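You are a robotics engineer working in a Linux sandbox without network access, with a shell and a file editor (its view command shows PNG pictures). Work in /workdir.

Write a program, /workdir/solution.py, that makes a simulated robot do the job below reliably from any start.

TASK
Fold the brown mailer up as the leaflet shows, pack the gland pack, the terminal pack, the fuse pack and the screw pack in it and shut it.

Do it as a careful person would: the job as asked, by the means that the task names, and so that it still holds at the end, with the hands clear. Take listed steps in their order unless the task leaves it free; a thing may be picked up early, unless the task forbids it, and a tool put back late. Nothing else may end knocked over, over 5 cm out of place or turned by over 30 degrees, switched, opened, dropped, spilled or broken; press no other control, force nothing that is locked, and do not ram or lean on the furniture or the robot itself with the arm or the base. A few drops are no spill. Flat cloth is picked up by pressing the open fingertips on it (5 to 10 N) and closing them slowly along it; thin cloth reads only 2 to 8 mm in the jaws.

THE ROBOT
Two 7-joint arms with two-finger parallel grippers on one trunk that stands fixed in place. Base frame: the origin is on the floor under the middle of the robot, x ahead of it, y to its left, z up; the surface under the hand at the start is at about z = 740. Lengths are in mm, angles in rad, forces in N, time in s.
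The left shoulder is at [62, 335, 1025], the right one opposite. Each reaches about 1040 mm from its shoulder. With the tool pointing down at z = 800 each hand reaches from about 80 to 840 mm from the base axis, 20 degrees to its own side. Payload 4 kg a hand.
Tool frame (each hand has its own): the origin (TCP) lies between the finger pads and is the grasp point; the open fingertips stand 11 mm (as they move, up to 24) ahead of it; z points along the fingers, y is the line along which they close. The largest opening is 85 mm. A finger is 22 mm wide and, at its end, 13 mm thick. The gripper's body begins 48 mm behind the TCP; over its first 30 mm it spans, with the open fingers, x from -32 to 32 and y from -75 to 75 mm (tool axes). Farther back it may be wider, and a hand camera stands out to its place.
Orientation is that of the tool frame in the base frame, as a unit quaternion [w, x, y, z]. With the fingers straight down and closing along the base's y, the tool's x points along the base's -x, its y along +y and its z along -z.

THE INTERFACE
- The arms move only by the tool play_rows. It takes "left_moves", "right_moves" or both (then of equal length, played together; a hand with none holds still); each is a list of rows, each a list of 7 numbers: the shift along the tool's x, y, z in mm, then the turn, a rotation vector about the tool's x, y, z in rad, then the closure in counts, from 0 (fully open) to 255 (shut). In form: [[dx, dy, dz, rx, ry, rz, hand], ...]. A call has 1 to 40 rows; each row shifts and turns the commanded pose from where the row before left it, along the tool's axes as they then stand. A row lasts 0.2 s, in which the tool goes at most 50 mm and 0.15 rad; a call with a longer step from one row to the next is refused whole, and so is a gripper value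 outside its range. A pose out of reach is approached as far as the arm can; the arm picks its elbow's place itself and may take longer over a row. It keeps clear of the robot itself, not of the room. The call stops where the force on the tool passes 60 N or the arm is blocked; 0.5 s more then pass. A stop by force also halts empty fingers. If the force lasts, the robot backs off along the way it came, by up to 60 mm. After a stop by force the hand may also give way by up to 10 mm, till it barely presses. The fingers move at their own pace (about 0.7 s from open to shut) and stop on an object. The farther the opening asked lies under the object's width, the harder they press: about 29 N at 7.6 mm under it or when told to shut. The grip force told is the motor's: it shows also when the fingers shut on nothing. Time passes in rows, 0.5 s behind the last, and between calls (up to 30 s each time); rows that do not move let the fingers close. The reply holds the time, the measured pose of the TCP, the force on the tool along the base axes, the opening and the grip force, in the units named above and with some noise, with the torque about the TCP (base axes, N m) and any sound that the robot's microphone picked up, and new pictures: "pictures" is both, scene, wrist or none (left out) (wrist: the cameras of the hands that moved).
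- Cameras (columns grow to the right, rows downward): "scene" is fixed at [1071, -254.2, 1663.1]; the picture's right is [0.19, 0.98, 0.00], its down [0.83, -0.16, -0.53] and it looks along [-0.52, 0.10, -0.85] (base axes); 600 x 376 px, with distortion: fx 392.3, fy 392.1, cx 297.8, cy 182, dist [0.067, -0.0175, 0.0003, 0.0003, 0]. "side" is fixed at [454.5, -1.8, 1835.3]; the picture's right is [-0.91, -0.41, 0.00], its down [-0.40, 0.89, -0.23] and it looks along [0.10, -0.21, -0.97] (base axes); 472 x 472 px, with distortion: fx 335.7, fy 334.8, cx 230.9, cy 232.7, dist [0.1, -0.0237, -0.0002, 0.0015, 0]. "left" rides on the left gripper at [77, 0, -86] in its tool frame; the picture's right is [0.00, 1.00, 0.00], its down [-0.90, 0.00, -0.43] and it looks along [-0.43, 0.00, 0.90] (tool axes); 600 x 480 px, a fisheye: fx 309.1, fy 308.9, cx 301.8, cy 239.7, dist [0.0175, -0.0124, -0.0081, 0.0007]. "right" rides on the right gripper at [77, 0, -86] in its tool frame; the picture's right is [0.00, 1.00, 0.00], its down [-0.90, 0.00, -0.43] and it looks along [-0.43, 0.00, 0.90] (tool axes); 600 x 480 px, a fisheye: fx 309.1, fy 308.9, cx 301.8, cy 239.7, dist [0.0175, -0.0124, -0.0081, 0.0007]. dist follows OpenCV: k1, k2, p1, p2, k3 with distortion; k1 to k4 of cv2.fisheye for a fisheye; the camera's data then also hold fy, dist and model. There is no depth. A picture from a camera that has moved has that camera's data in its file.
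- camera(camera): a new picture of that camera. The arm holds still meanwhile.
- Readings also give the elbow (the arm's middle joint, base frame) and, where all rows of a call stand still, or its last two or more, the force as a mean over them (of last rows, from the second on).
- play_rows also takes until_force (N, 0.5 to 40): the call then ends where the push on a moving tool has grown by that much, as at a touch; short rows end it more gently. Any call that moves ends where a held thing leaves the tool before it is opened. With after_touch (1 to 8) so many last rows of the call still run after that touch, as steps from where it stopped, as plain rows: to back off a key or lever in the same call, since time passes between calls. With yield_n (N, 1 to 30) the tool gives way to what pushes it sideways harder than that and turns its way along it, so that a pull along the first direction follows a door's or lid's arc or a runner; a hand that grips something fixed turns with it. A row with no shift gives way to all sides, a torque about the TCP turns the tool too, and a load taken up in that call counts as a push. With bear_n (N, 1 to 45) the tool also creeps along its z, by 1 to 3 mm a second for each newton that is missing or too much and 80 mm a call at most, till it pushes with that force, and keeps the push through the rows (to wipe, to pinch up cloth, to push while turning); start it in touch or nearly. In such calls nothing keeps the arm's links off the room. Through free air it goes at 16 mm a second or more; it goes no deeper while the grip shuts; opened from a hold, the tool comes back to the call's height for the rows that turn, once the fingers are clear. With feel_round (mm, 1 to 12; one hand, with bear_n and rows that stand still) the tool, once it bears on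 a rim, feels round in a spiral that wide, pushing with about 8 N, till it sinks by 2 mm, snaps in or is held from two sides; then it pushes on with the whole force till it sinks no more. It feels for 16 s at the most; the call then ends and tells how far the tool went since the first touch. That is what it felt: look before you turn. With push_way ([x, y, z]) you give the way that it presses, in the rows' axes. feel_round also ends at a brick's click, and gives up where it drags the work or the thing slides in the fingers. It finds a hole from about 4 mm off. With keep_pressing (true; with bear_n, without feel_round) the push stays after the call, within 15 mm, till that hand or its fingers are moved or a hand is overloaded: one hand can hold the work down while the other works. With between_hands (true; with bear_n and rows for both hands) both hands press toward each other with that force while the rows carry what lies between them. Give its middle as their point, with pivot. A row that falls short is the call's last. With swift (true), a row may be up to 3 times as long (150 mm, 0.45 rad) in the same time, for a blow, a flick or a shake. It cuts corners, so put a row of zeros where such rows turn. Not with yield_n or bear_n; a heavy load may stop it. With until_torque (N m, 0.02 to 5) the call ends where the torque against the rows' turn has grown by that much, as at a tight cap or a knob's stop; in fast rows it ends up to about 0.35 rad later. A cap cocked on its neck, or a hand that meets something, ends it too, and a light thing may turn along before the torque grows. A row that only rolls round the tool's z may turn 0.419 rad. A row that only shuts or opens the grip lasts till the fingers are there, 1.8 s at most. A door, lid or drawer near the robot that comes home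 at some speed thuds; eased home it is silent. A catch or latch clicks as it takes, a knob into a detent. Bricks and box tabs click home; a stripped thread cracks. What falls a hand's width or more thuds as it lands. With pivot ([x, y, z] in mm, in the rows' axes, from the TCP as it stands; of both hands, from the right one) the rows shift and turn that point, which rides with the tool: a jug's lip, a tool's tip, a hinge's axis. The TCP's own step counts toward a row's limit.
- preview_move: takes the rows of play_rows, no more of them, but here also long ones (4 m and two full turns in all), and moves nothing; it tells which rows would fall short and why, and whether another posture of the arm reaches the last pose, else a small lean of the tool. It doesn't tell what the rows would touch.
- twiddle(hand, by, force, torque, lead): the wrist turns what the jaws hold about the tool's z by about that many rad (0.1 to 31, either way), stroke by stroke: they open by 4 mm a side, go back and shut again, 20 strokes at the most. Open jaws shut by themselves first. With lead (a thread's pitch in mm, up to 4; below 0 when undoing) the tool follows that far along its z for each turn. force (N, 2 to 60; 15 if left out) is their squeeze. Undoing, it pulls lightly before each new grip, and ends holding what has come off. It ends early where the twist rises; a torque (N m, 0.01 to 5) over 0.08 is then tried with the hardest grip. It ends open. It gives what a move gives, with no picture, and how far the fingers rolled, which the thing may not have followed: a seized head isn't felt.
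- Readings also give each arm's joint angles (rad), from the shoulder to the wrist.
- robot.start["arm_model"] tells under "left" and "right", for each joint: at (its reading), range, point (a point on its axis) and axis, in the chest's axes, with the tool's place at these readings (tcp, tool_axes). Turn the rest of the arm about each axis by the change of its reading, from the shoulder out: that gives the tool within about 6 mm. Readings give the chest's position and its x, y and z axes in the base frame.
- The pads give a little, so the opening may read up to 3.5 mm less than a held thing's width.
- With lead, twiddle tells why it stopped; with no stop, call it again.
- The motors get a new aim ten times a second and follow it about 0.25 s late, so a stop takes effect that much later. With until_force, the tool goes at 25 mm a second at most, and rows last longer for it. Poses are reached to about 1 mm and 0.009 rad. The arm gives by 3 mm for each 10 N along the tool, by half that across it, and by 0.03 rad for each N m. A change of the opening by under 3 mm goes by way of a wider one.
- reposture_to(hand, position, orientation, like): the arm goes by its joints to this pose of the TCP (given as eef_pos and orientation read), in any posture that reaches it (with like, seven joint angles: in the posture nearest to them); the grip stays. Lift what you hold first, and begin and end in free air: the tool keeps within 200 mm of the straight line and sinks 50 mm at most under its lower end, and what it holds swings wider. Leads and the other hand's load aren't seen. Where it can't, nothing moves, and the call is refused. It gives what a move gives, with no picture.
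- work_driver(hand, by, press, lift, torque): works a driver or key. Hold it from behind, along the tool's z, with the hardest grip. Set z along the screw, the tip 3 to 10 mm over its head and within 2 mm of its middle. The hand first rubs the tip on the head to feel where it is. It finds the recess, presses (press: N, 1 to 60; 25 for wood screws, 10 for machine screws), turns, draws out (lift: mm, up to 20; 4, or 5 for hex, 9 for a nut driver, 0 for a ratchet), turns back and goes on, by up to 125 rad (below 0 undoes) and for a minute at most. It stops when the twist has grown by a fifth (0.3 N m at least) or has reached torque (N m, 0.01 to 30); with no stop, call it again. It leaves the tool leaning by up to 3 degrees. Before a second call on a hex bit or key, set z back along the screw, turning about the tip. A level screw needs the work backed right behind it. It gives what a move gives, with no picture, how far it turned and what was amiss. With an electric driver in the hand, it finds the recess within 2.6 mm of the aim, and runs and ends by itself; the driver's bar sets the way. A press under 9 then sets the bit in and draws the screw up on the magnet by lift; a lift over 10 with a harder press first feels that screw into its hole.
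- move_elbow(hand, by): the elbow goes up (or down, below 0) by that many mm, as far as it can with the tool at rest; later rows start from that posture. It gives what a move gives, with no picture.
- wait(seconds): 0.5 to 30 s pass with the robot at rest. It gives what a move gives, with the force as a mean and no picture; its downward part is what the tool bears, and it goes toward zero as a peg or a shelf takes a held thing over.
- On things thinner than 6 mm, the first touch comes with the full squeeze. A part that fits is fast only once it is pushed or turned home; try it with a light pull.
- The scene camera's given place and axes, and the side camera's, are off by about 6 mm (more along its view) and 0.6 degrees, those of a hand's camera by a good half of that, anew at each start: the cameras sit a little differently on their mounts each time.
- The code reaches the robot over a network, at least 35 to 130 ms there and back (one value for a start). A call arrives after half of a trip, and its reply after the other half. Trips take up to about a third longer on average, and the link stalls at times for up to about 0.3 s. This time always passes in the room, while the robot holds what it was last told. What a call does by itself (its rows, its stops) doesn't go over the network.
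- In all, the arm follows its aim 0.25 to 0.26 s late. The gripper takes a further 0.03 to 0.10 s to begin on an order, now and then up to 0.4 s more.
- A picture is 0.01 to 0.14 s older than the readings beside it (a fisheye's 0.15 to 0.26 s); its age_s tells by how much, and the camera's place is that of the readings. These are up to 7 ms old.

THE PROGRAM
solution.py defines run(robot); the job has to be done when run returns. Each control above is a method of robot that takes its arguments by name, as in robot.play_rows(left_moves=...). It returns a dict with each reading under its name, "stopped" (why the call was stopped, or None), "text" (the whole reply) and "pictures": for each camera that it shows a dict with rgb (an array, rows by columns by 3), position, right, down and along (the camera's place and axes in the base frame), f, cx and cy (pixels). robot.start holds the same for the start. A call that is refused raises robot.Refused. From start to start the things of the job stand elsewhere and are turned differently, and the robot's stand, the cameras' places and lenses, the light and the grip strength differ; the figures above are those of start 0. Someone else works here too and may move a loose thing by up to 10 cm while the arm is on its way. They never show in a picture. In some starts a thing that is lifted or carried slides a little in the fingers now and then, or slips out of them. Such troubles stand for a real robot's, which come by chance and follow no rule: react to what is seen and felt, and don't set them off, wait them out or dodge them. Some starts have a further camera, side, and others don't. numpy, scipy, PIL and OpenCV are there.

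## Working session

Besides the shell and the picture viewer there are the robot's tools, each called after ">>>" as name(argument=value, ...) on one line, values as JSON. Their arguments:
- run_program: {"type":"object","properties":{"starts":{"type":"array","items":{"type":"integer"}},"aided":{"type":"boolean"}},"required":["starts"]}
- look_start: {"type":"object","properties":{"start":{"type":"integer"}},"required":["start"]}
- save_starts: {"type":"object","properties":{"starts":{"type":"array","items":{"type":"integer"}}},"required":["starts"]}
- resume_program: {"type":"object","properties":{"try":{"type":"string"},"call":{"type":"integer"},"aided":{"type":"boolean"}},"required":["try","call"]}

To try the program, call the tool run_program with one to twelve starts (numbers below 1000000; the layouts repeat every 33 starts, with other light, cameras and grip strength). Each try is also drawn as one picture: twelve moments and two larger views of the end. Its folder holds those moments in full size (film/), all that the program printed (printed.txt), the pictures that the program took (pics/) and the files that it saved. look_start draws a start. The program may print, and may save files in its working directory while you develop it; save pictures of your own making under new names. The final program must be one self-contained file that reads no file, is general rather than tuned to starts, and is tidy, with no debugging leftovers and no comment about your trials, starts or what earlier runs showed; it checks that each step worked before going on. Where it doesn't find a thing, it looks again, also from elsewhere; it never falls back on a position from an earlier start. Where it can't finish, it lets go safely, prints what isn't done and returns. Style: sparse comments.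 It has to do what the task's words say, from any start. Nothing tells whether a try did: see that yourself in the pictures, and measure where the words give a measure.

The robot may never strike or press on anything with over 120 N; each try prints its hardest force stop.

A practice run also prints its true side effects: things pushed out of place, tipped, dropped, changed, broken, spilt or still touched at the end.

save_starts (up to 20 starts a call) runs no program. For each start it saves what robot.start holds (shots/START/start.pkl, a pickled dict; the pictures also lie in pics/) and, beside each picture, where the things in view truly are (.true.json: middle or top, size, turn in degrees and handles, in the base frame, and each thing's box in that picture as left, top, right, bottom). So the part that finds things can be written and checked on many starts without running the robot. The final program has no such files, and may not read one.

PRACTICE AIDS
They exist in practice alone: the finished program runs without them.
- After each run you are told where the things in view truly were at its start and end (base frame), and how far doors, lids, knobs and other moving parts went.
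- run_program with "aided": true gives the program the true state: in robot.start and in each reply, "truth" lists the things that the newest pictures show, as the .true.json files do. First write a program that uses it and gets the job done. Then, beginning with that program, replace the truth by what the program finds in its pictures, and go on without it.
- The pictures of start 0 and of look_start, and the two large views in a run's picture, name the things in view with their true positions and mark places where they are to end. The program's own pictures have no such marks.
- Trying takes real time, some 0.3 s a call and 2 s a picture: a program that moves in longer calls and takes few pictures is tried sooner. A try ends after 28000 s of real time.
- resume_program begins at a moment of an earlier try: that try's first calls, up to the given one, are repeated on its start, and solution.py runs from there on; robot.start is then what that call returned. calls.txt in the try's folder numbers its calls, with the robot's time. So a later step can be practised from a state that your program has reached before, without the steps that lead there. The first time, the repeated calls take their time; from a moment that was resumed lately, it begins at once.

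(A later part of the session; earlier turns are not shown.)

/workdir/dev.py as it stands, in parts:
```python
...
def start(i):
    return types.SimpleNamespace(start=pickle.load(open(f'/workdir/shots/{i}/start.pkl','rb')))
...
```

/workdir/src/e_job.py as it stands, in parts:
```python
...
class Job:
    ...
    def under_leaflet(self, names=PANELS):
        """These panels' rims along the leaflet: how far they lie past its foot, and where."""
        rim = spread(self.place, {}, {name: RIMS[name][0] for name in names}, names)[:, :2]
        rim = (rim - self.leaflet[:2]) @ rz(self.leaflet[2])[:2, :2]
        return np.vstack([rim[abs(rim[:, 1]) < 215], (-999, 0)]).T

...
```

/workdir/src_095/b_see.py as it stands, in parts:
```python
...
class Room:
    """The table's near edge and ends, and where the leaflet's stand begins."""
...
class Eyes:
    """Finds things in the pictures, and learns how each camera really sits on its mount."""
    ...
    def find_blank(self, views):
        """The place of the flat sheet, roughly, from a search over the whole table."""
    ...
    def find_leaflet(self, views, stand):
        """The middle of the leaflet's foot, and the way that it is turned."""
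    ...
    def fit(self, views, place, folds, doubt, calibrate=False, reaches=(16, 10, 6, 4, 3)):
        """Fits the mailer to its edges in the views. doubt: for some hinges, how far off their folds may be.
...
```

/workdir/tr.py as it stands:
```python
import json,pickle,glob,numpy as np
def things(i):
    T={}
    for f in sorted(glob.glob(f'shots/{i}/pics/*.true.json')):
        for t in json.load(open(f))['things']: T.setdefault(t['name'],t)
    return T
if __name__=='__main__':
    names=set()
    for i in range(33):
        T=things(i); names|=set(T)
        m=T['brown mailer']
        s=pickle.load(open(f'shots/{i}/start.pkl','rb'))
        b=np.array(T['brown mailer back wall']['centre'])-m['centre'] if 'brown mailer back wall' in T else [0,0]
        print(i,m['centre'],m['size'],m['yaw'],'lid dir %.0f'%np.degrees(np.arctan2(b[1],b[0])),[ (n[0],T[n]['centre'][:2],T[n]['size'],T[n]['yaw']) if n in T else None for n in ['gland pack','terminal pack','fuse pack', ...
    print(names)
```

>>> run_program(starts=[34,35,39,50,56,60,61,63], aided=true)

```text
start 34: the program ran to its end; ended at 192 s after 133 calls; force stops 0; side effects: none; picture: runs/097_start34/film.png
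truly, at the start (base frame, mm): brown mailer middle [579.0, -134.0, 742.0], turned 13.0 degrees; gland pack middle [462.0, 239.0, 751.0], turned 145.0 degrees; brown mailer inside top [578.0, -130.0, 743.0], turned 13.0 degrees; terminal pack middle [451.0, -379.0, 750.0], turned -73.0 degrees; fuse pack middle [423.0, 353.0, 749.0], turned -137.0 degrees; screw pack middle [493.0, -502.0, 749.0], turned 114.0 degrees; brown mailer left front ear middle [476.0, -255.0, 742.0], turned to -0.2 degrees (shut 90.0, open 0.0); brown mailer front wall middle [601.0, -227.0, 742.0], turned to -0.3 degrees (shut 90.0, open 0.0); brown mailer tuck flap middle [515.0, 138.0, 742.0], turned to 0.0 degrees (shut 90.0, open 0.0); brown mailer left lid wing middle [423.0, 25.0, 742.0], turned to 0.1 degrees (shut 90.0, open 0.0); brown mailer lid middle [536.0, 50.0, 742.0], turned to -0.0 degrees (shut 90.0, open 0.0); brown mailer left outer wall middle [448.0, -165.0, 742.0], turned to -0.0 degrees (shut 90.0, open 0.0); brown mailer right front ear middle [726.0, -196.0, 742.0], turned to -0.0 degrees (shut 90.0, open 0.0); brown mailer left wall top middle [414.0, -173.0, 742.0], turned to 0.1 degrees (shut 90.0, open 0.0); brown mailer left back ear middle [432.0, -72.0, 742.0], turned to 0.1 degrees (shut 90.0, open 0.0); brown mailer back wall middle [557.0, -41.0, 742.0], turned to 0.2 degrees (shut 90.0, open 0.0)
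truly, at the end (base frame, mm): brown mailer middle [743.0, -137.0, 742.0], turned 7.0 degrees; gland pack middle [462.0, 239.0, 751.0], turned 145.0 degrees; brown mailer inside top [742.0, -133.0, 743.0], turned 7.0 degrees; terminal pack middle [451.0, -379.0, 750.0], turned -73.0 degrees; fuse pack middle [423.0, 353.0, 749.0], turned -137.0 degrees; screw pack middle [493.0, -502.0, 749.0], turned 114.0 degrees; brown mailer left front ear middle [627.0, -247.0, 742.0], turned to 0.1 degrees (shut 90.0, open 0.0); brown mailer left lid wing middle [604.0, 37.0, 742.0], turned to 0.7 degrees (shut 90.0, open 0.0); brown mailer left inner wall middle [540.0, -163.0, 742.0], turned to 0.2 degrees (shut 90.0, open 0.0); brown mailer left wall top middle [574.0, -159.0, 742.0], turned to -0.1 degrees (shut 90.0, open 0.0); brown mailer left outer wall middle [609.0, -155.0, 742.0], turned to 0.0 degrees (shut 90.0, open 0.0); brown mailer tuck flap middle [707.0, 140.0, 742.0], turned to 0.0 degrees (shut 90.0, open 0.0); brown mailer lid middle [719.0, 51.0, 742.0], turned to -0.1 degrees (shut 90.0, open 0.0); brown mailer left back ear middle [603.0, -60.0, 742.0], turned to 0.2 degrees (shut 90.0, open 0.0); brown mailer front wall middle [755.0, -232.0, 742.0], turned to 0.2 degrees (shut 90.0, open 0.0); brown mailer back wall middle [731.0, -42.0, 742.0], turned to -0.2 degrees (shut 90.0, open 0.0)
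truly, parts that move: brown mailer left front ear turns from 90 (shut) to 0 (open) degrees: -0.2 at the start, -0.3 to 1.6 on the way, 0.1 at the end; brown mailer front wall turns from 90 (shut) to 0 (open) degrees: -0.3 at the start, -0.3 to 0.2 on the way, 0.2 at the end; brown mailer tuck flap turns from 90 (shut) to 0 (open) degrees: 0 at the start, 0 to 0.1 on the way, 0 at the end; brown mailer left lid wing turns from 90 (shut) to 0 (open) degrees: 0.1 at the start, 0.1 to 0.8 on the way, 0.7 at the end; brown mailer lid turns from 90 (shut) to 0 (open) degrees: -0 at the start, -0.1 to 0.1 on the way, -0.1 at the end; brown mailer left outer wall turns from 90 (shut) to 0 (open) degrees: -0 at the start, -0.3 to 0.4 on the way, 0 at the end; brown mailer right front ear turns from 90 (shut) to 0 (open) degrees: -0 at the start, -0.3 to -0 on the way, -0.3 at the end; brown mailer left wall top turns from 90 (shut) to 0 (open) degrees: 0.1 at the start, -1.3 to 2.6 on the way, -0.1 at the end
TROUBLE in free the sheet is stuck fast under the leaflet

start 35: the program ran to its end; ended at 344 s after 207 calls; force stops 0; side effects: none; picture: runs/097_start35/film.png
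truly, at the start (base frame, mm): brown mailer middle [541.0, -36.0, 743.0], turned -50.0 degrees; gland pack middle [467.0, 319.0, 751.0], turned 54.0 degrees; brown mailer inside top [544.0, -33.0, 744.0], turned -50.0 degrees; terminal pack middle [358.0, -182.0, 750.0], turned 171.0 degrees; fuse pack middle [311.0, 215.0, 749.0], turned 128.0 degrees; screw pack middle [524.0, -334.0, 749.0], turned 159.0 degrees; brown mailer left back ear middle [531.0, 123.0, 742.0], turned to 1.0 degrees (shut 90.0, open 0.0); brown mailer left lid wing middle [613.0, 175.0, 743.0], turned to 0.7 degrees (shut 90.0, open 0.0); brown mailer left inner wall middle [410.0, 121.0, 742.0], turned to 0.0 degrees (shut 90.0, open 0.0); brown mailer left wall top middle [432.0, 94.0, 742.0], turned to 0.2 degrees (shut 90.0, open 0.0); brown mailer right front ear middle [551.0, -195.0, 744.0], turned to -0.1 degrees (shut 90.0, open 0.0); brown mailer left outer wall middle [454.0, 68.0, 742.0], turned to 0.7 degrees (shut 90.0, open 0.0); brown mailer front wall middle [468.0, -97.0, 743.0], turned to 0.1 degrees (shut 90.0, open 0.0); brown mailer right outer wall middle [627.0, -140.0, 744.0], turned to -0.7 degrees (shut 90.0, open 0.0); brown mailer back wall middle [614.0, 25.0, 743.0], turned to 0.0 degrees (shut 90.0, open 0.0); brown mailer right wall top middle [650.0, -166.0, 744.0], turned to -0.2 degrees (shut 90.0, open 0.0)
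truly, at the end (base frame, mm): brown mailer middle [508.0, -1.0, 742.0], turned 90.0 degrees; gland pack middle [614.0, 445.0, 751.0], turned 0.0 degrees; brown mailer inside top [504.0, -1.0, 743.0], turned 90.0 degrees; terminal pack middle [616.0, -444.0, 750.0], turned 180.0 degrees; fuse pack middle [504.0, 487.0, 749.0], turned -180.0 degrees; screw pack middle [505.0, -484.0, 749.0], turned -180.0 degrees; brown mailer left inner wall middle [508.0, -205.0, 742.0], turned to 0.1 degrees (shut 90.0, open 0.0); brown mailer right inner wall middle [507.0, 204.0, 742.0], turned to -0.1 degrees (shut 90.0, open 0.0); brown mailer left wall top middle [508.0, -171.0, 742.0], turned to 0.4 degrees (shut 90.0, open 0.0); brown mailer right wall top middle [507.0, 169.0, 742.0], turned to 0.2 degrees (shut 90.0, open 0.0); brown mailer left outer wall middle [508.0, -136.0, 742.0], turned to -0.0 degrees (shut 90.0, open 0.0); brown mailer left back ear middle [414.0, -129.0, 742.0], turned to 0.1 degrees (shut 90.0, open 0.0); brown mailer right outer wall middle [507.0, 134.0, 742.0], turned to -0.0 degrees (shut 90.0, open 0.0); brown mailer right back ear middle [413.0, 128.0, 742.0], turned to 0.2 degrees (shut 90.0, open 0.0); brown mailer left front ear middle [602.0, -129.0, 742.0], turned to 0.5 degrees (shut 90.0, open 0.0); brown mailer left lid wing middle [317.0, -117.0, 742.0], turned to 0.1 degrees (shut 90.0, open 0.0)
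truly, parts that move: brown mailer left back ear turns from 90 (shut) to 0 (open) degrees: 1 at the start, 0 to 1.8 on the way, 0.1 at the end; brown mailer left lid wing turns from 90 (shut) to 0 (open) degrees: 0.7 at the start, 0 to 1 on the way, 0.1 at the end; brown mailer left inner wall turns from 90 (shut) to 0 (open) degrees: 0 at the start, 0 to 0.5 on the way, 0.1 at the end; brown mailer left wall top turns from 90 (shut) to 0 (open) degrees: 0.2 at the start, -0.3 to 1.9 on the way, 0.4 at the end; brown mailer right front ear turns from 90 (shut) to 0 (open) degrees: -0.1 at the start, -1.6 to 0.5 on the way, 0.3 at the end; brown mailer left outer wall turns from 90 (shut) to 0 (open) degrees: 0.7 at the start, -0.3 to 1.8 on the way, -0 at the end; brown mailer front wall turns from 90 (shut) to 0 (open) degrees: 0.1 at the start, -0.1 to 0.1 on the way, 0 at the end; brown mailer right outer wall turns from 90 (shut) to 0 (open) degrees: -0.7 at the start, -0.9 to 0.2 on the way, -0 at the end
reached leaflet

start 39: the program ran to its end; ended at 352 s after 194 calls; force stops 0; side effects: none; picture: runs/097_start39/film.png
truly, at the start (base frame, mm): brown mailer middle [611.0, 114.0, 743.0], turned -125.0 degrees; gland pack middle [426.0, 230.0, 751.0], turned -89.0 degrees; brown mailer inside top [614.0, 112.0, 745.0], turned -125.0 degrees; terminal pack middle [630.0, -135.0, 750.0], turned -121.0 degrees; fuse pack middle [439.0, 482.0, 749.0], turned -76.0 degrees; screw pack middle [445.0, -126.0, 749.0], turned 70.0 degrees; brown mailer right inner wall middle [492.0, -52.0, 742.0], turned to 0.1 degrees (shut 90.0, open 0.0); brown mailer right wall top middle [512.0, -24.0, 742.0], turned to 0.1 degrees (shut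 90.0, open 0.0); brown mailer right outer wall middle [532.0, 4.0, 742.0], turned to 1.0 degrees (shut 90.0, open 0.0); brown mailer right front ear middle [459.0, 64.0, 742.0], turned to 0.9 degrees (shut 90.0, open 0.0); brown mailer right back ear middle [613.0, -45.0, 742.0], turned to 1.1 degrees (shut 90.0, open 0.0); brown mailer left front ear middle [609.0, 274.0, 745.0], turned to -0.4 degrees (shut 90.0, open 0.0); brown mailer front wall middle [533.0, 170.0, 743.0], turned to 0.0 degrees (shut 90.0, open 0.0); brown mailer right lid wing middle [699.0, -91.0, 742.0], turned to 1.1 degrees (shut 90.0, open 0.0); brown mailer left outer wall middle [689.0, 224.0, 745.0], turned to -0.7 degrees (shut 90.0, open 0.0); brown mailer left wall top middle [709.0, 253.0, 745.0], turned to -0.2 degrees (shut 90.0, open 0.0)
truly, at the end (base frame, mm): brown mailer middle [505.0, -1.0, 742.0], turned 90.0 degrees; gland pack middle [613.0, 447.0, 751.0], turned 0.0 degrees; brown mailer inside top [501.0, -1.0, 743.0], turned 90.0 degrees; terminal pack middle [617.0, -445.0, 750.0], turned -180.0 degrees; fuse pack middle [439.0, 482.0, 749.0], turned -76.0 degrees; screw pack middle [504.0, -482.0, 749.0], turned 0.0 degrees; brown mailer left inner wall middle [506.0, -206.0, 742.0], turned to 0.1 degrees (shut 90.0, open 0.0); brown mailer right inner wall middle [503.0, 203.0, 742.0], turned to 0.0 degrees (shut 90.0, open 0.0); brown mailer left wall top middle [506.0, -171.0, 742.0], turned to 0.2 degrees (shut 90.0, open 0.0); brown mailer right wall top middle [504.0, 168.0, 742.0], turned to 0.4 degrees (shut 90.0, open 0.0); brown mailer left outer wall middle [506.0, -136.0, 742.0], turned to -0.0 degrees (shut 90.0, open 0.0); brown mailer left back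 ear middle [412.0, -131.0, 742.0], turned to 0.2 degrees (shut 90.0, open 0.0); brown mailer right outer wall middle [504.0, 134.0, 742.0], turned to 0.0 degrees (shut 90.0, open 0.0); brown mailer right back ear middle [410.0, 126.0, 742.0], turned to 0.3 degrees (shut 90.0, open 0.0); brown mailer left front ear middle [600.0, -129.0, 742.0], turned to 0.0 degrees (shut 90.0, open 0.0); brown mailer right front ear middle [598.0, 128.0, 742.0], turned to 0.1 degrees (shut 90.0, open 0.0)
truly, parts that move: brown mailer right inner wall turns from 90 (shut) to 0 (open) degrees: 0.1 at the start, -0 to 0.2 on the way, 0 at the end; brown mailer right wall top turns from 90 (shut) to 0 (open) degrees: 0.1 at the start, 0 to 1 on the way, 0.4 at the end; brown mailer right outer wall turns from 90 (shut) to 0 (open) degrees: 1 at the start, -0.1 to 1.2 on the way, 0 at the end; brown mailer right front ear turns from 90 (shut) to 0 (open) degrees: 0.9 at the start, 0.1 to 1.3 on the way, 0.1 at the end; brown mailer right back ear turns from 90 (shut) to 0 (open) degrees: 1.1 at the start, 0.3 to 1.2 on the way, 0.3 at the end; brown mailer left front ear turns from 90 (shut) to 0 (open) degrees: -0.4 at the start, -0.4 to 0.8 on the way, 0 at the end; brown mailer front wall turns from 90 (shut) to 0 (open) degrees: 0 at the start, 0 to 0.2 on the way, 0 at the end; brown mailer right lid wing turns from 90 (shut) to 0 (open) degrees: 1.1 at the start, 1 to 1.4 on the way, 1.2 at the end
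reached leaflet

start 50: the program ran to its end; ended at 470 s after 305 calls; force stops 3, the hardest at 60 N; side effects: none; picture: runs/097_start50/film.png
truly, at the start (base frame, mm): brown mailer middle [560.0, -3.0, 742.0], turned -53.0 degrees; gland pack middle [401.0, 307.0, 751.0], turned 3.0 degrees; brown mailer inside top [564.0, 0.0, 744.0], turned -53.0 degrees; terminal pack middle [396.0, -143.0, 750.0], turned 79.0 degrees; fuse pack middle [494.0, 343.0, 749.0], turned -98.0 degrees; screw pack middle [502.0, -322.0, 749.0], turned 42.0 degrees; brown mailer right front ear middle [562.0, -162.0, 742.0], turned to 0.7 degrees (shut 90.0, open 0.0); brown mailer front wall middle [484.0, -60.0, 742.0], turned to 0.1 degrees (shut 90.0, open 0.0); brown mailer right outer wall middle [641.0, -111.0, 742.0], turned to 0.5 degrees (shut 90.0, open 0.0); brown mailer right wall top middle [662.0, -139.0, 742.0], turned to 0.1 degrees (shut 90.0, open 0.0); brown mailer right inner wall middle [682.0, -166.0, 742.0], turned to 0.1 degrees (shut 90.0, open 0.0); brown mailer left inner wall middle [438.0, 161.0, 742.0], turned to 0.1 degrees (shut 90.0, open 0.0); brown mailer right back ear middle [713.0, -50.0, 742.0], turned to 0.9 degrees (shut 90.0, open 0.0); brown mailer left front ear middle [408.0, 44.0, 743.0], turned to -0.3 degrees (shut 90.0, open 0.0); brown mailer left wall top middle [459.0, 133.0, 742.0], turned to -0.1 degrees (shut 90.0, open 0.0); brown mailer left back ear middle [559.0, 157.0, 743.0], turned to -0.2 degrees (shut 90.0, open 0.0)
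truly, at the end (base frame, mm): brown mailer middle [509.0, -2.0, 742.0], turned 90.0 degrees; gland pack middle [617.0, 445.0, 751.0], turned 0.0 degrees; brown mailer inside top [505.0, -2.0, 743.0], turned 90.0 degrees; terminal pack middle [616.0, -445.0, 750.0], turned 0.0 degrees; fuse pack middle [507.0, 484.0, 749.0], turned 180.0 degrees; screw pack middle [507.0, -485.0, 749.0], turned 0.0 degrees; brown mailer left inner wall middle [510.0, -207.0, 742.0], turned to -0.0 degrees (shut 90.0, open 0.0); brown mailer right inner wall middle [507.0, 202.0, 742.0], turned to 0.3 degrees (shut 90.0, open 0.0); brown mailer left wall top middle [510.0, -172.0, 742.0], turned to 0.3 degrees (shut 90.0, open 0.0); brown mailer right wall top middle [508.0, 167.0, 742.0], turned to 0.3 degrees (shut 90.0, open 0.0); brown mailer left outer wall middle [510.0, -137.0, 742.0], turned to -0.0 degrees (shut 90.0, open 0.0); brown mailer left back ear middle [415.0, -132.0, 742.0], turned to 0.1 degrees (shut 90.0, open 0.0); brown mailer right outer wall middle [508.0, 133.0, 742.0], turned to 0.0 degrees (shut 90.0, open 0.0); brown mailer right back ear middle [414.0, 126.0, 742.0], turned to 0.1 degrees (shut 90.0, open 0.0); brown mailer left lid wing middle [319.0, -119.0, 742.0], turned to 0.2 degrees (shut 90.0, open 0.0); brown mailer left front ear middle [604.0, -130.0, 742.0], turned to 1.0 degrees (shut 90.0, open 0.0)
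truly, parts that move: brown mailer right front ear turns from 90 (shut) to 0 (open) degrees: 0.7 at the start, -1.8 to 1.7 on the way, 0.1 at the end; brown mailer front wall turns from 90 (shut) to 0 (open) degrees: 0.1 at the start, 0 to 0.6 on the way, 0 at the end; brown mailer right outer wall turns from 90 (shut) to 0 (open) degrees: 0.5 at the start, -1.9 to 0.7 on the way, 0 at the end; brown mailer right wall top turns from 90 (shut) to 0 (open) degrees: 0.1 at the start, -0.4 to 0.7 on the way, 0.3 at the end; brown mailer right inner wall turns from 90 (shut) to 0 (open) degrees: 0.1 at the start, -0.3 to 0.7 on the way, 0.3 at the end; brown mailer left inner wall turns from 90 (shut) to 0 (open) degrees: 0.1 at the start, -0.1 to 0.7 on the way, -0 at the end; brown mailer right back ear turns from 90 (shut) to 0 (open) degrees: 0.9 at the start, 0.1 to 0.9 on the way, 0.1 at the end; brown mailer left front ear turns from 90 (shut) to 0 (open) degrees: -0.3 at the start, -0.3 to 1.4 on the way, 1 at the end
AGAIN stopped in row 3 (left hand): the force on the tool passed its limit at 60 N (the readings are from afte t37
AGAIN stopped in row 3 (left hand): the force on the tool passed its limit at 60 N (the readings are from afte t76
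AGAIN stopped in row 3 (right hand): the force on the tool passed its limit at 60 N (the readings are from aft t164
reached leaflet

start 56: the program ran to its end; ended at 598 s after 308 calls; force stops 0; side effects: none; picture: runs/097_start56/film.png
truly, at the start (base frame, mm): brown mailer middle [520.0, -58.0, 742.0], turned -71.0 degrees; gland pack middle [565.0, 323.0, 751.0], turned 124.0 degrees; brown mailer inside top [524.0, -57.0, 744.0], turned -71.0 degrees; terminal pack middle [465.0, -302.0, 750.0], turned 41.0 degrees; fuse pack middle [510.0, 239.0, 749.0], turned -21.0 degrees; screw pack middle [619.0, -413.0, 749.0], turned -49.0 degrees; brown mailer left inner wall middle [453.0, 135.0, 742.0], turned to 0.0 degrees (shut 90.0, open 0.0); brown mailer left wall top middle [465.0, 102.0, 742.0], turned to 0.0 degrees (shut 90.0, open 0.0); brown mailer left outer wall middle [476.0, 69.0, 742.0], turned to 0.2 degrees (shut 90.0, open 0.0); brown mailer right front ear middle [473.0, -211.0, 743.0], turned to -0.0 degrees (shut 90.0, open 0.0); brown mailer left front ear middle [389.0, 33.0, 742.0], turned to 0.5 degrees (shut 90.0, open 0.0); brown mailer left back ear middle [567.0, 94.0, 742.0], turned to -0.0 degrees (shut 90.0, open 0.0); brown mailer right inner wall middle [587.0, -251.0, 742.0], turned to 0.2 degrees (shut 90.0, open 0.0); brown mailer right wall top middle [576.0, -219.0, 742.0], turned to -0.0 degrees (shut 90.0, open 0.0); brown mailer right outer wall middle [564.0, -186.0, 743.0], turned to -0.5 degrees (shut 90.0, open 0.0); brown mailer front wall middle [430.0, -89.0, 742.0], turned to 0.3 degrees (shut 90.0, open 0.0)
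truly, at the end (base frame, mm): brown mailer middle [598.0, -70.0, 743.0], turned -83.0 degrees; gland pack middle [565.0, 323.0, 751.0], turned 124.0 degrees; brown mailer inside top [602.0, -70.0, 745.0], turned -83.0 degrees; terminal pack middle [445.0, -312.0, 750.0], turned 42.0 degrees; fuse pack middle [510.0, 239.0, 749.0], turned -21.0 degrees; screw pack middle [619.0, -413.0, 749.0], turned -49.0 degrees; brown mailer right front ear middle [520.0, -209.0, 745.0], turned to -0.3 degrees (shut 90.0, open 0.0); brown mailer left inner wall middle [573.0, 132.0, 742.0], turned to 0.2 degrees (shut 90.0, open 0.0); brown mailer left wall top middle [577.0, 98.0, 741.0], turned to 0.2 degrees (shut 90.0, open 0.0); brown mailer right wall top middle [619.0, -239.0, 745.0], turned to -0.2 degrees (shut 90.0, open 0.0); brown mailer right outer wall middle [615.0, -204.0, 745.0], turned to -0.6 degrees (shut 90.0, open 0.0); brown mailer left front ear middle [489.0, 46.0, 742.0], turned to 0.9 degrees (shut 90.0, open 0.0); brown mailer right inner wall middle [623.0, -273.0, 746.0], turned to -0.2 degrees (shut 90.0, open 0.0); brown mailer left outer wall middle [582.0, 64.0, 741.0], turned to 0.8 degrees (shut 90.0, open 0.0); brown mailer front wall middle [504.0, -82.0, 743.0], turned to 0.0 degrees (shut 90.0, open 0.0); brown mailer left back ear middle [676.0, 69.0, 742.0], turned to 1.0 degrees (shut 90.0, open 0.0)
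truly, parts that move: brown mailer left inner wall turns from 90 (shut) to 0 (open) degrees: 0 at the start, 0 to 0.5 on the way, 0.2 at the end; brown mailer left wall top turns from 90 (shut) to 0 (open) degrees: 0 at the start, -0.5 to 2.5 on the way, 0.2 at the end; brown mailer left outer wall turns from 90 (shut) to 0 (open) degrees: 0.2 at the start, -0.1 to 2.1 on the way, 0.8 at the end; brown mailer right front ear turns from 90 (shut) to 0 (open) degrees: -0 at the start, -2.4 to 0.2 on the way, -0.3 at the end; brown mailer left front ear turns from 90 (shut) to 0 (open) degrees: 0.5 at the start, 0.4 to 1.4 on the way, 0.9 at the end; brown mailer left back ear turns from 90 (shut) to 0 (open) degrees: -0 at the start, -0 to 1.5 on the way, 1 at the end; brown mailer right inner wall turns from 90 (shut) to 0 (open) degrees: 0.2 at the start, -0.2 to 0.2 on the way, -0.2 at the end; brown mailer right wall top turns from 90 (shut) to 0 (open) degrees: -0 at the start, -0.2 to 0.1 on the way, -0.2 at the end
TROUBLE in free the sheet is stuck fast under the leaflet

start 60: the program ran to its end; ended at 1100 s after 447 calls; force stops 0; side effects: none; picture: runs/097_start60/film.png
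truly, at the start (base frame, mm): brown mailer middle [547.0, -57.0, 743.0], turned -90.0 degrees; gland pack middle [604.0, 294.0, 751.0], turned 175.0 degrees; brown mailer inside top [551.0, -57.0, 745.0], turned -90.0 degrees; terminal pack middle [489.0, -362.0, 750.0], turned -124.0 degrees; fuse pack middle [445.0, 258.0, 749.0], turned 66.0 degrees; screw pack middle [406.0, -283.0, 749.0], turned -104.0 degrees; brown mailer right inner wall middle [548.0, -261.0, 743.0], turned to -0.0 degrees (shut 90.0, open 0.0); brown mailer right wall top middle [548.0, -227.0, 744.0], turned to -0.0 degrees (shut 90.0, open 0.0); brown mailer right front ear middle [453.0, -186.0, 743.0], turned to -0.0 degrees (shut 90.0, open 0.0); brown mailer right outer wall middle [548.0, -192.0, 744.0], turned to -0.5 degrees (shut 90.0, open 0.0); brown mailer left inner wall middle [546.0, 147.0, 742.0], turned to 0.0 degrees (shut 90.0, open 0.0); brown mailer left wall top middle [546.0, 113.0, 742.0], turned to 0.0 degrees (shut 90.0, open 0.0); brown mailer left outer wall middle [546.0, 78.0, 743.0], turned to -0.0 degrees (shut 90.0, open 0.0); brown mailer left front ear middle [452.0, 71.0, 742.0], turned to 0.3 degrees (shut 90.0, open 0.0); brown mailer right back ear middle [642.0, -185.0, 745.0], turned to -0.0 degrees (shut 90.0, open 0.0); brown mailer front wall middle [452.0, -57.0, 742.0], turned to 0.0 degrees (shut 90.0, open 0.0)
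truly, at the end (base frame, mm): brown mailer middle [570.0, -55.0, 741.0], turned -88.0 degrees; gland pack middle [604.0, 294.0, 751.0], turned 175.0 degrees; brown mailer inside top [574.0, -55.0, 743.0], turned -88.0 degrees; terminal pack middle [489.0, -362.0, 750.0], turned -124.0 degrees; fuse pack middle [445.0, 258.0, 749.0], turned 66.0 degrees; screw pack middle [406.0, -283.0, 749.0], turned -104.0 degrees; brown mailer left inner wall middle [564.0, 149.0, 742.0], turned to 0.0 degrees (shut 90.0, open 0.0); brown mailer right wall top middle [575.0, -225.0, 742.0], turned to 0.1 degrees (shut 90.0, open 0.0); brown mailer left wall top middle [565.0, 115.0, 742.0], turned to 0.0 degrees (shut 90.0, open 0.0); brown mailer right inner wall middle [576.0, -259.0, 742.0], turned to -0.0 degrees (shut 90.0, open 0.0); brown mailer right outer wall middle [574.0, -190.0, 742.0], turned to 0.1 degrees (shut 90.0, open 0.0); brown mailer left outer wall middle [566.0, 80.0, 742.0], turned to 0.0 degrees (shut 90.0, open 0.0); brown mailer right front ear middle [480.0, -186.0, 742.0], turned to 0.1 degrees (shut 90.0, open 0.0); brown mailer left front ear middle [472.0, 71.0, 742.0], turned to 0.4 degrees (shut 90.0, open 0.0); brown mailer left back ear middle [661.0, 76.0, 742.0], turned to 0.1 degrees (shut 90.0, open 0.0); brown mailer right back ear middle [668.0, -181.0, 742.0], turned to 0.0 degrees (shut 90.0, open 0.0)
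truly, parts that move: brown mailer right inner wall turns from 90 (shut) to 0 (open) degrees: -0 at the start, -0 to -0 on the way, -0 at the end; brown mailer right wall top turns from 90 (shut) to 0 (open) degrees: -0 at the start, -0 to 0.1 on the way, 0.1 at the end; brown mailer right front ear turns from 90 (shut) to 0 (open) degrees: -0 at the start, -0 to 0.6 on the way, 0.1 at the end; brown mailer right outer wall turns from 90 (shut) to 0 (open) degrees: -0.5 at the start, -0.6 to 0.8 on the way, 0.1 at the end; brown mailer left inner wall turns from 90 (shut) to 0 (open) degrees: 0 at the start, 0 to 0.1 on the way, 0 at the end; brown mailer left wall top turns from 90 (shut) to 0 (open) degrees: 0 at the start, -0.1 to 0.1 on the way, 0 at the end; brown mailer left outer wall turns from 90 (shut) to 0 (open) degrees: -0 at the start, -0.3 to 1 on the way, 0 at the end; brown mailer left front ear turns from 90 (shut) to 0 (open) degrees: 0.3 at the start, 0.2 to 0.9 on the way, 0.4 at the end
TROUBLE in free the sheet is stuck fast under the leaflet

start 61: the program ran to its end; ended at 1676 s after 630 calls; force stops 0; side effects: none; picture: runs/097_start61/film.png
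truly, at the start (base frame, mm): brown mailer middle [580.0, -213.0, 741.0], turned -112.0 degrees; gland pack middle [395.0, 201.0, 751.0], turned 164.0 degrees; brown mailer inside top [583.0, -215.0, 743.0], turned -112.0 degrees; terminal pack middle [368.0, -247.0, 750.0], turned 45.0 degrees; fuse pack middle [465.0, 38.0, 749.0], turned 68.0 degrees; screw pack middle [345.0, -162.0, 749.0], turned 96.0 degrees; brown mailer right inner wall middle [502.0, -402.0, 742.0], turned to 0.0 degrees (shut 90.0, open 0.0); brown mailer right wall top middle [515.0, -371.0, 742.0], turned to 0.0 degrees (shut 90.0, open 0.0); brown mailer right outer wall middle [529.0, -338.0, 742.0], turned to 0.0 degrees (shut 90.0, open 0.0); brown mailer right back ear middle [618.0, -368.0, 742.0], turned to -0.0 degrees (shut 90.0, open 0.0); brown mailer right front ear middle [444.0, -297.0, 742.0], turned to 0.0 degrees (shut 90.0, open 0.0); brown mailer right lid wing middle [712.0, -392.0, 745.0], turned to -0.0 degrees (shut 90.0, open 0.0); brown mailer back wall middle [668.0, -249.0, 742.0], turned to 0.6 degrees (shut 90.0, open 0.0); brown mailer front wall middle [491.0, -177.0, 742.0], turned to 0.0 degrees (shut 90.0, open 0.0); brown mailer left front ear middle [541.0, -59.0, 742.0], turned to -0.0 degrees (shut 90.0, open 0.0); brown mailer lid middle [755.0, -285.0, 745.0], turned to 2.4 degrees (shut 90.0, open 0.0)
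truly, at the end (base frame, mm): brown mailer middle [693.0, -173.0, 742.0], turned -104.0 degrees; gland pack middle [395.0, 201.0, 751.0], turned 164.0 degrees; brown mailer inside top [696.0, -174.0, 743.0], turned -104.0 degrees; terminal pack middle [368.0, -247.0, 750.0], turned 45.0 degrees; fuse pack middle [465.0, 38.0, 749.0], turned 68.0 degrees; screw pack middle [345.0, -162.0, 749.0], turned 96.0 degrees; brown mailer right front ear middle [569.0, -274.0, 742.0], turned to 0.1 degrees (shut 90.0, open 0.0); brown mailer right outer wall middle [659.0, -303.0, 742.0], turned to 0.0 degrees (shut 90.0, open 0.0); brown mailer right wall top middle [651.0, -337.0, 742.0], turned to -0.0 degrees (shut 90.0, open 0.0); brown mailer front wall middle [600.0, -149.0, 742.0], turned to 0.2 degrees (shut 90.0, open 0.0); brown mailer right inner wall middle [642.0, -370.0, 742.0], turned to 0.1 degrees (shut 90.0, open 0.0); brown mailer left front ear middle [633.0, -25.0, 742.0], turned to 0.6 degrees (shut 90.0, open 0.0); brown mailer right back ear middle [752.0, -321.0, 742.0], turned to 0.6 degrees (shut 90.0, open 0.0); brown mailer left inner wall middle [743.0, 25.0, 742.0], turned to 0.2 degrees (shut 90.0, open 0.0); brown mailer left wall top middle [735.0, -8.0, 742.0], turned to 0.1 degrees (shut 90.0, open 0.0); brown mailer left outer wall middle [726.0, -42.0, 742.0], turned to 0.0 degrees (shut 90.0, open 0.0)
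truly, parts that move: brown mailer right inner wall turns from 90 (shut) to 0 (open) degrees: 0 at the start, 0 to 0.1 on the way, 0.1 at the end; brown mailer right wall top turns from 90 (shut) to 0 (open) degrees: 0 at the start, -0.1 to 1.6 on the way, -0 at the end; brown mailer right outer wall turns from 90 (shut) to 0 (open) degrees: 0 at the start, -0.1 to 1.7 on the way, 0 at the end; brown mailer right back ear turns from 90 (shut) to 0 (open) degrees: -0 at the start, -0 to 1.6 on the way, 0.6 at the end; brown mailer right front ear turns from 90 (shut) to 0 (open) degrees: 0 at the start, -0.3 to 1.7 on the way, 0.1 at the end; brown mailer right lid wing turns from 90 (shut) to 0 (open) degrees: -0 at the start, -0.1 to -0 on the way, -0.1 at the end; brown mailer back wall turns from 90 (shut) to 0 (open) degrees: 0.6 at the start, -0.1 to 1.8 on the way, 0 at the end; brown mailer front wall turns from 90 (shut) to 0 (open) degrees: 0 at the start, -0.5 to 0.4 on the way, 0.2 at the end
TROUBLE in free the sheet is stuck fast under the leaflet

start 63: the program ran to its end; ended at 659 s after 306 calls; force stops 1, the hardest at 60 N; side effects: none; picture: runs/097_start63/film.png
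truly, at the start (base frame, mm): brown mailer middle [580.0, -104.0, 742.0], turned -107.0 degrees; gland pack middle [351.0, 262.0, 751.0], turned 119.0 degrees; brown mailer inside top [584.0, -105.0, 744.0], turned -107.0 degrees; terminal pack middle [586.0, -457.0, 750.0], turned -147.0 degrees; fuse pack middle [495.0, 255.0, 749.0], turned 150.0 degrees; screw pack middle [395.0, 32.0, 749.0], turned -33.0 degrees; brown mailer left front ear middle [527.0, 47.0, 742.0], turned to 0.2 degrees (shut 90.0, open 0.0); brown mailer left inner wall middle [639.0, 91.0, 742.0], turned to 0.0 degrees (shut 90.0, open 0.0); brown mailer left wall top middle [629.0, 59.0, 742.0], turned to 0.0 degrees (shut 90.0, open 0.0); brown mailer left outer wall middle [619.0, 25.0, 742.0], turned to 0.1 degrees (shut 90.0, open 0.0); brown mailer right outer wall middle [541.0, -233.0, 743.0], turned to -0.1 degrees (shut 90.0, open 0.0); brown mailer right front ear middle [452.0, -199.0, 742.0], turned to -0.0 degrees (shut 90.0, open 0.0); brown mailer right wall top middle [530.0, -266.0, 743.0], turned to -0.0 degrees (shut 90.0, open 0.0); brown mailer right inner wall middle [520.0, -299.0, 743.0], turned to -0.0 degrees (shut 90.0, open 0.0); brown mailer front wall middle [489.0, -76.0, 742.0], turned to 0.0 degrees (shut 90.0, open 0.0); brown mailer right back ear middle [633.0, -254.0, 743.0], turned to -0.0 degrees (shut 90.0, open 0.0)
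truly, at the end (base frame, mm): brown mailer middle [503.0, -2.0, 742.0], turned 90.0 degrees; gland pack middle [613.0, 445.0, 751.0], turned 180.0 degrees; brown mailer inside top [499.0, -2.0, 743.0], turned 90.0 degrees; terminal pack middle [616.0, -450.0, 750.0], turned -180.0 degrees; fuse pack middle [506.0, 484.0, 749.0], turned -180.0 degrees; screw pack middle [505.0, -486.0, 749.0], turned 0.0 degrees; brown mailer left inner wall middle [504.0, -206.0, 742.0], turned to 0.0 degrees (shut 90.0, open 0.0); brown mailer right inner wall middle [502.0, 202.0, 742.0], turned to -0.2 degrees (shut 90.0, open 0.0); brown mailer left wall top middle [504.0, -172.0, 742.0], turned to 0.1 degrees (shut 90.0, open 0.0); brown mailer right wall top middle [502.0, 168.0, 742.0], turned to 0.5 degrees (shut 90.0, open 0.0); brown mailer left outer wall middle [504.0, -137.0, 742.0], turned to -0.0 degrees (shut 90.0, open 0.0); brown mailer left back ear middle [410.0, -131.0, 742.0], turned to 0.1 degrees (shut 90.0, open 0.0); brown mailer right outer wall middle [503.0, 133.0, 742.0], turned to -0.0 degrees (shut 90.0, open 0.0); brown mailer right back ear middle [408.0, 126.0, 742.0], turned to 0.1 degrees (shut 90.0, open 0.0); brown mailer left front ear middle [598.0, -130.0, 742.0], turned to 0.7 degrees (shut 90.0, open 0.0); brown mailer left lid wing middle [313.0, -118.0, 742.0], turned to 0.1 degrees (shut 90.0, open 0.0)
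truly, parts that move: brown mailer left front ear turns from 90 (shut) to 0 (open) degrees: 0.2 at the start, 0.1 to 0.8 on the way, 0.7 at the end; brown mailer left inner wall turns from 90 (shut) to 0 (open) degrees: 0 at the start, -0.1 to 0.3 on the way, 0 at the end; brown mailer left wall top turns from 90 (shut) to 0 (open) degrees: 0 at the start, -0.2 to 0.3 on the way, 0.1 at the end; brown mailer left outer wall turns from 90 (shut) to 0 (open) degrees: 0.1 at the start, -0.1 to 0.5 on the way, -0 at the end; brown mailer right outer wall turns from 90 (shut) to 0 (open) degrees: -0.1 at the start, -0.8 to 0.7 on the way, -0 at the end; brown mailer right front ear turns from 90 (shut) to 0 (open) degrees: -0 at the start, -0 to 0.9 on the way, 0.1 at the end; brown mailer right wall top turns from 90 (shut) to 0 (open) degrees: -0 at the start, -0.1 to 0.7 on the way, 0.5 at the end; brown mailer right inner wall turns from 90 (shut) to 0 (open) degrees: -0 at the start, -0.2 to 0.3 on the way, -0.2 at the end
reached leaflet
```

```bash
cd /workdir; cp -r src src_097; for k in 34 35 39 50 56 61 63; do echo == $k; grep -E "^(DEPTH|PURCH|push|AGAIN|-- |LEAFLET|REACH|carried)" runs/097_start$k/log.txt | awk '/^push/{n++; last=$0; if(n==6){print; last=""}; next}{if(last!="")print last; last="";n=0; print}' | awk '/^-- home/{h=1} /^-- leaflet/{h=0} h&&!/^AGAIN/{next} /^DEPTH/{keep=$0;next}{if(keep)print keep;keep="";print}END{if(keep)print keep}' | sed 's/^carried.*/carried/' | cut -c1-72; done
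```

```text
== 34
-- free
DEPTH 42 (772.5 -21.0 8.8) (590.1 -136.1 14.9) t20
PURCHASE across -68 cost -2 -1 (461.3 -139.4) (782.9 -88.5)
push t47 at 58.5 hold 8.7 F17,8 H4,32 627,-140 y15
push t63 at 139.6 hold 11.0 F16,7 H6,32 681,-135 y14
DEPTH 67 (908.0 -51.0 5.5) (744.2 -135.8 7.2) t192
== 35
-- free
DEPTH 0 (817.1 90.0 -2.0) (542.1 -41.1 313.3) t18
carried
DEPTH 2 (798.1 67.5 -9.8) (524.6 -76.9 316.2) t62
PURCHASE across -83 cost -0 1 (454.6 44.2) (784.0 -14.3)
push t88 at 26.8 hold 12.1 F21,5 H8,31 560,-92 y-39
push t126 at 110.2 hold 16.1 F0,0 H13,34 593,-97 y-39
DEPTH -32 (881.5 52.5 5.5) (592.7 -94.9 321.1) t154
-- leaflet
LEAFLET (876.5 48.8 5.0) (811.5 78.8 3.0) t314
REACH 580 637
LEAFLET (812.0 75.0 2.0) (811.5 78.8 3.0) t340
== 39
-- free
DEPTH 18 (865.1 51.0 5.2) (582.1 88.6 241.2) t20
PURCHASE across -43 cost 0 -1 (524.0 -23.5) (869.0 8.0)
push t48 at 22.9 hold 9.2 F20,4 H8,31 582,85 y-116
push t84 at 90.3 hold 11.9 F-0,0 H11,34 595,89 y-117
DEPTH -39 (929.0 60.0 22.0) (594.9 87.9 243.0) t114
-- leaflet
LEAFLET (933.4 52.5 22.0) (890.0 51.0 1.2) t299
REACH 562 739
LEAFLET (979.0 75.0 11.0) (890.0 51.0 1.2) t320
REACH 645 729
LEAFLET (887.5 54.8 -1.8) (890.0 51.0 1.2) t348
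== 50
-- free
DEPTH 24 (804.5 21.0 4.2) (529.8 13.0 307.2) t18
PURCHASE across 115 cost -1 1 (449.3 109.2) (796.1 135.4)
push t36 at 0.4 hold 2.3 F3,2 H-2,32 509,13 y-52
AGAIN stopped in row 3 (left hand): the force on the tool passed its lim
DEPTH 35 (770.0 43.5 5.3) (505.4 30.9 307.4) t51
PURCHASE across 113 cost -2 1 (424.5 126.8) (759.6 155.7)
push t75 at 47.4 hold 10.3 F21,12 H8,32 536,24 y-50
AGAIN stopped in row 3 (left hand): the force on the tool passed its lim
DEPTH 31 (948.0 56.2 18.0) (708.1 -45.9 325.1) t128
carried
DEPTH 32 (804.6 135.0 18.5) (569.1 28.3 326.5) t151
PURCHASE across 196 cost 10 -1 (409.4 174.7) (742.4 320.9)
AGAIN stopped in row 3 (right hand): the force on the tool passed its li
DEPTH 26 (917.5 165.0 18.0) (680.9 57.3 327.7) t174
carried
DEPTH 21 (771.0 144.0 17.0) (540.2 21.4 329.8) t199
PURCHASE across 96 cost 3 1 (482.9 158.4) (742.9 236.1)
push t221 at 49.2 hold 10.2 F21,6 H8,31 553,21 y-27
push t250 at 113.6 hold 12.7 F0,1 H11,33 564,24 y-26
DEPTH -24 (830.4 159.0 -2.5) (563.3 24.2 333.8) t277
-- leaflet
LEAFLET (826.9 150.0 -2.3) (828.0 7.5 6.2) t436
REACH 589 571
LEAFLET (829.0 11.2 6.5) (828.0 7.5 6.2) t467
== 56
-- free
DEPTH 47 (757.1 -132.8 -14.5) (514.0 -54.1 286.4) t21
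PURCHASE across 113 cost -1 1 (464.2 61.9) (785.5 -22.9)
push t47 at 45.1 hold 12.0 F22,14 H9,32 533,-54 y-75
push t200 at 155.5 hold 12.0 F0,-0 H9,33 646,-99 y-76
DEPTH 24 (1003.5 -201.0 -22.0) (739.4 -125.3 281.6) t214
carried
DEPTH 39 (837.5 -150.0 -18.0) (586.7 -77.7 284.0) t244
PURCHASE across 92 cost -0 1 (550.6 42.4) (866.0 -62.3)
push t263 at 47.9 hold 3.5 F-0,-0 H-6,32 677,-110 y-75
DEPTH 30 (1001.9 -195.0 -20.0) (740.4 -118.1 280.7) t279
carried
DEPTH 43 (827.0 -152.2 -20.3) (579.1 -72.6 279.8) t307
PURCHASE across 187 cost 5 1 (577.6 135.2) (891.9 23.2)
push t328 at 61.4 hold 3.1 F5,3 H-5,31 656,-99 y-80
DEPTH 27 (1050.0 -112.5 -28.2) (741.8 -117.8 276.3) t343
carried
DEPTH 45 (828.5 -159.0 -21.0) (582.1 -72.1 277.2) t373
PURCHASE across 80 cost 1 1 (524.7 47.0) (857.0 -84.6)
push t393 at 60.1 hold 3.7 F5,3 H-5,32 660,-100 y-83
DEPTH 31 (995.0 -225.0 -23.7) (737.5 -126.3 274.0) t408
carried
DEPTH 47 (826.5 -166.5 -22.7) (583.0 -73.4 274.4) t437
PURCHASE across 182 cost 5 1 (583.2 132.2) (896.9 1.7)
push t459 at 65.6 hold 0.8 F2,1 H-8,33 664,-104 y-86
DEPTH 38 (1009.0 -66.0 -35.5) (671.1 -107.5 272.4) t477
carried
DEPTH 38 (771.4 -153.8 -21.5) (517.1 -57.6 273.1) t504
PURCHASE across 67 cost 1 1 (507.7 22.2) (795.8 -91.8)
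push t528 at 36.0 hold 12.4 F21,7 H8,32 533,-61 y-86
push t582 at 117.9 hold 13.5 F21,6 H9,33 574,-84 y-84
DEPTH -0 (871.6 -166.5 -36.0) (595.8 -73.7 276.7) t597
== 61
-- free
DEPTH 2 (804.5 9.8 11.2) (576.8 -214.7 247.8) t19
PURCHASE across -185 cost 7 1 (471.9 -244.2) (840.4 -171.4)
push t43 at 15.3 hold 11.8 F21,4 H7,31 594,-215 y-111
push t138 at 21.3 hold 17.8 F26,5 H14,32 604,-213 y-111
DEPTH 21 (813.0 11.2 12.0) (607.4 -216.1 249.4) t152
PURCHASE across -190 cost 7 1 (494.9 -245.5) (852.4 -174.2)
push t175 at 26.1 hold 13.6 F21,4 H7,31 622,-216 y-110
push t284 at 37.5 hold 19.4 F27,6 H15,32 633,-214 y-110
DEPTH 27 (827.0 15.0 13.8) (634.2 -216.8 250.7) t298
carried
DEPTH 30 (777.9 15.0 15.0) (593.9 -222.1 252.7) t323
PURCHASE across -196 cost 7 1 (491.9 -260.5) (828.6 -174.3)
push t345 at 34.4 hold 11.7 F21,5 H7,31 609,-222 y-106
push t521 at 52.5 hold 18.5 F28,7 H15,32 623,-219 y-107
DEPTH 33 (794.0 13.5 19.0) (625.0 -220.7 253.7) t535
carried
DEPTH 30 (752.0 15.0 20.0) (582.9 -219.5 253.7) t559
PURCHASE across -187 cost 7 -1 (525.7 -269.3) (816.0 -160.8)
push t581 at 23.7 hold 9.1 F20,3 H7,31 599,-217 y-108
push t1021 at 67.9 hold 17.3 F27,7 H19,32 636,-205 y-108
DEPTH 38 (800.6 22.5 20.0) (637.4 -202.5 252.2) t1034
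carried
DEPTH 44 (716.1 -1.5 28.2) (583.6 -216.9 253.2) t1059
PURCHASE across -196 cost 10 -1 (515.6 -328.2) (808.7 -174.2)
push t1081 at 27.0 hold 10.6 F20,3 H7,31 601,-212 y-108
push t1548 at 76.2 hold 15.8 F26,6 H14,32 637,-196 y-109
DEPTH 49 (764.6 13.5 29.0) (638.5 -194.1 251.9) t1567
carried
DEPTH 53 (718.0 -1.5 27.5) (592.5 -216.5 253.7) t1592
PURCHASE across -183 cost 9 -1 (472.2 -328.2) (802.5 -163.8)
push t1614 at 38.2 hold 9.8 F21,5 H8,31 618,-210 y-108
push t1662 at 110.8 hold 10.5 F1,1 H9,33 685,-180 y-105
DEPTH 57 (799.9 52.5 30.0) (692.3 -173.8 256.2) t1675
== 63
-- free
DEPTH 47 (856.0 -30.0 -5.0) (579.4 -100.7 252.9) t18
carried
DEPTH 46 (813.5 -33.8 -5.0) (536.3 -104.5 253.1) t48
PURCHASE across -122 cost 0 -1 (486.4 -127.8) (802.9 -155.2)
push t73 at 27.4 hold 10.8 F22,5 H7,31 549,-103 y-108
push t408 at 109.4 hold 15.4 F-0,0 H0,2 565,-105 y-108
DEPTH -44 (948.6 -48.8 -15.5) (564.7 -104.6 252.1) t435
-- leaflet
LEAFLET (950.0 -45.0 -16.0) (857.0 -30.0 -6.2) t627
REACH 722 601
LEAFLET (854.6 -37.5 -4.8) (857.0 -30.0 -6.2) t656
```

```bash
cd /workdir && cat > t23.py <<'E'
from dev import *
out=[]
for i in range(33):
    eyes=Eyes(start(i)); v=eyes.first; j=Job.__new__(Job); j.folder=types.SimpleNamespace(); j.place=eyes.fit(v,eyes.find_blank(v),{},{})[0]
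    room=Room(v,j.place); j.leaflet=eyes.find_leaflet(v,room.stand); out.append('%d:%.0f(%d)'%(i,j.under_leaflet()[0].max(),j.leaflet[0]-room.edge))
print(*out)
E
python3 t23.py; grep -h -m1 DEPTH runs/091_*/log.txt | cut -c1-12 | tr '\n' ' '
```

```text
0:-17(569) 1:26(526) 2:25(551) 3:-38(553) 4:-63(542) 5:-97(511) 6:17(540) 7:-125(585) 8:-83(560) 9:-32(542) 10:-40(565) 11:-105(508) 12:-116(567) 13:-103(539) 14:-61(506) 15:-33(524) 16:-127(560) 17:27(537) 18:-14(472) 19:-2(557) 20:-41(520) 21:-60(510) 22:-63(582) 23:49(420) 24:-121(552) 25:-165(529) 26:-64(532) 27:72(433) 28:-5(515) 29:-103(549) 30:47(555) 31:-6(543) 32:-87(547)
DEPTH -60 (8 DEPTH -119 ( DEPTH -97 (7 DEPTH -116 ( DEPTH -58 (7 DEPTH -13 (7 DEPTH -48 (7 DEPTH -51 (7 DEPTH -164 ( 
```

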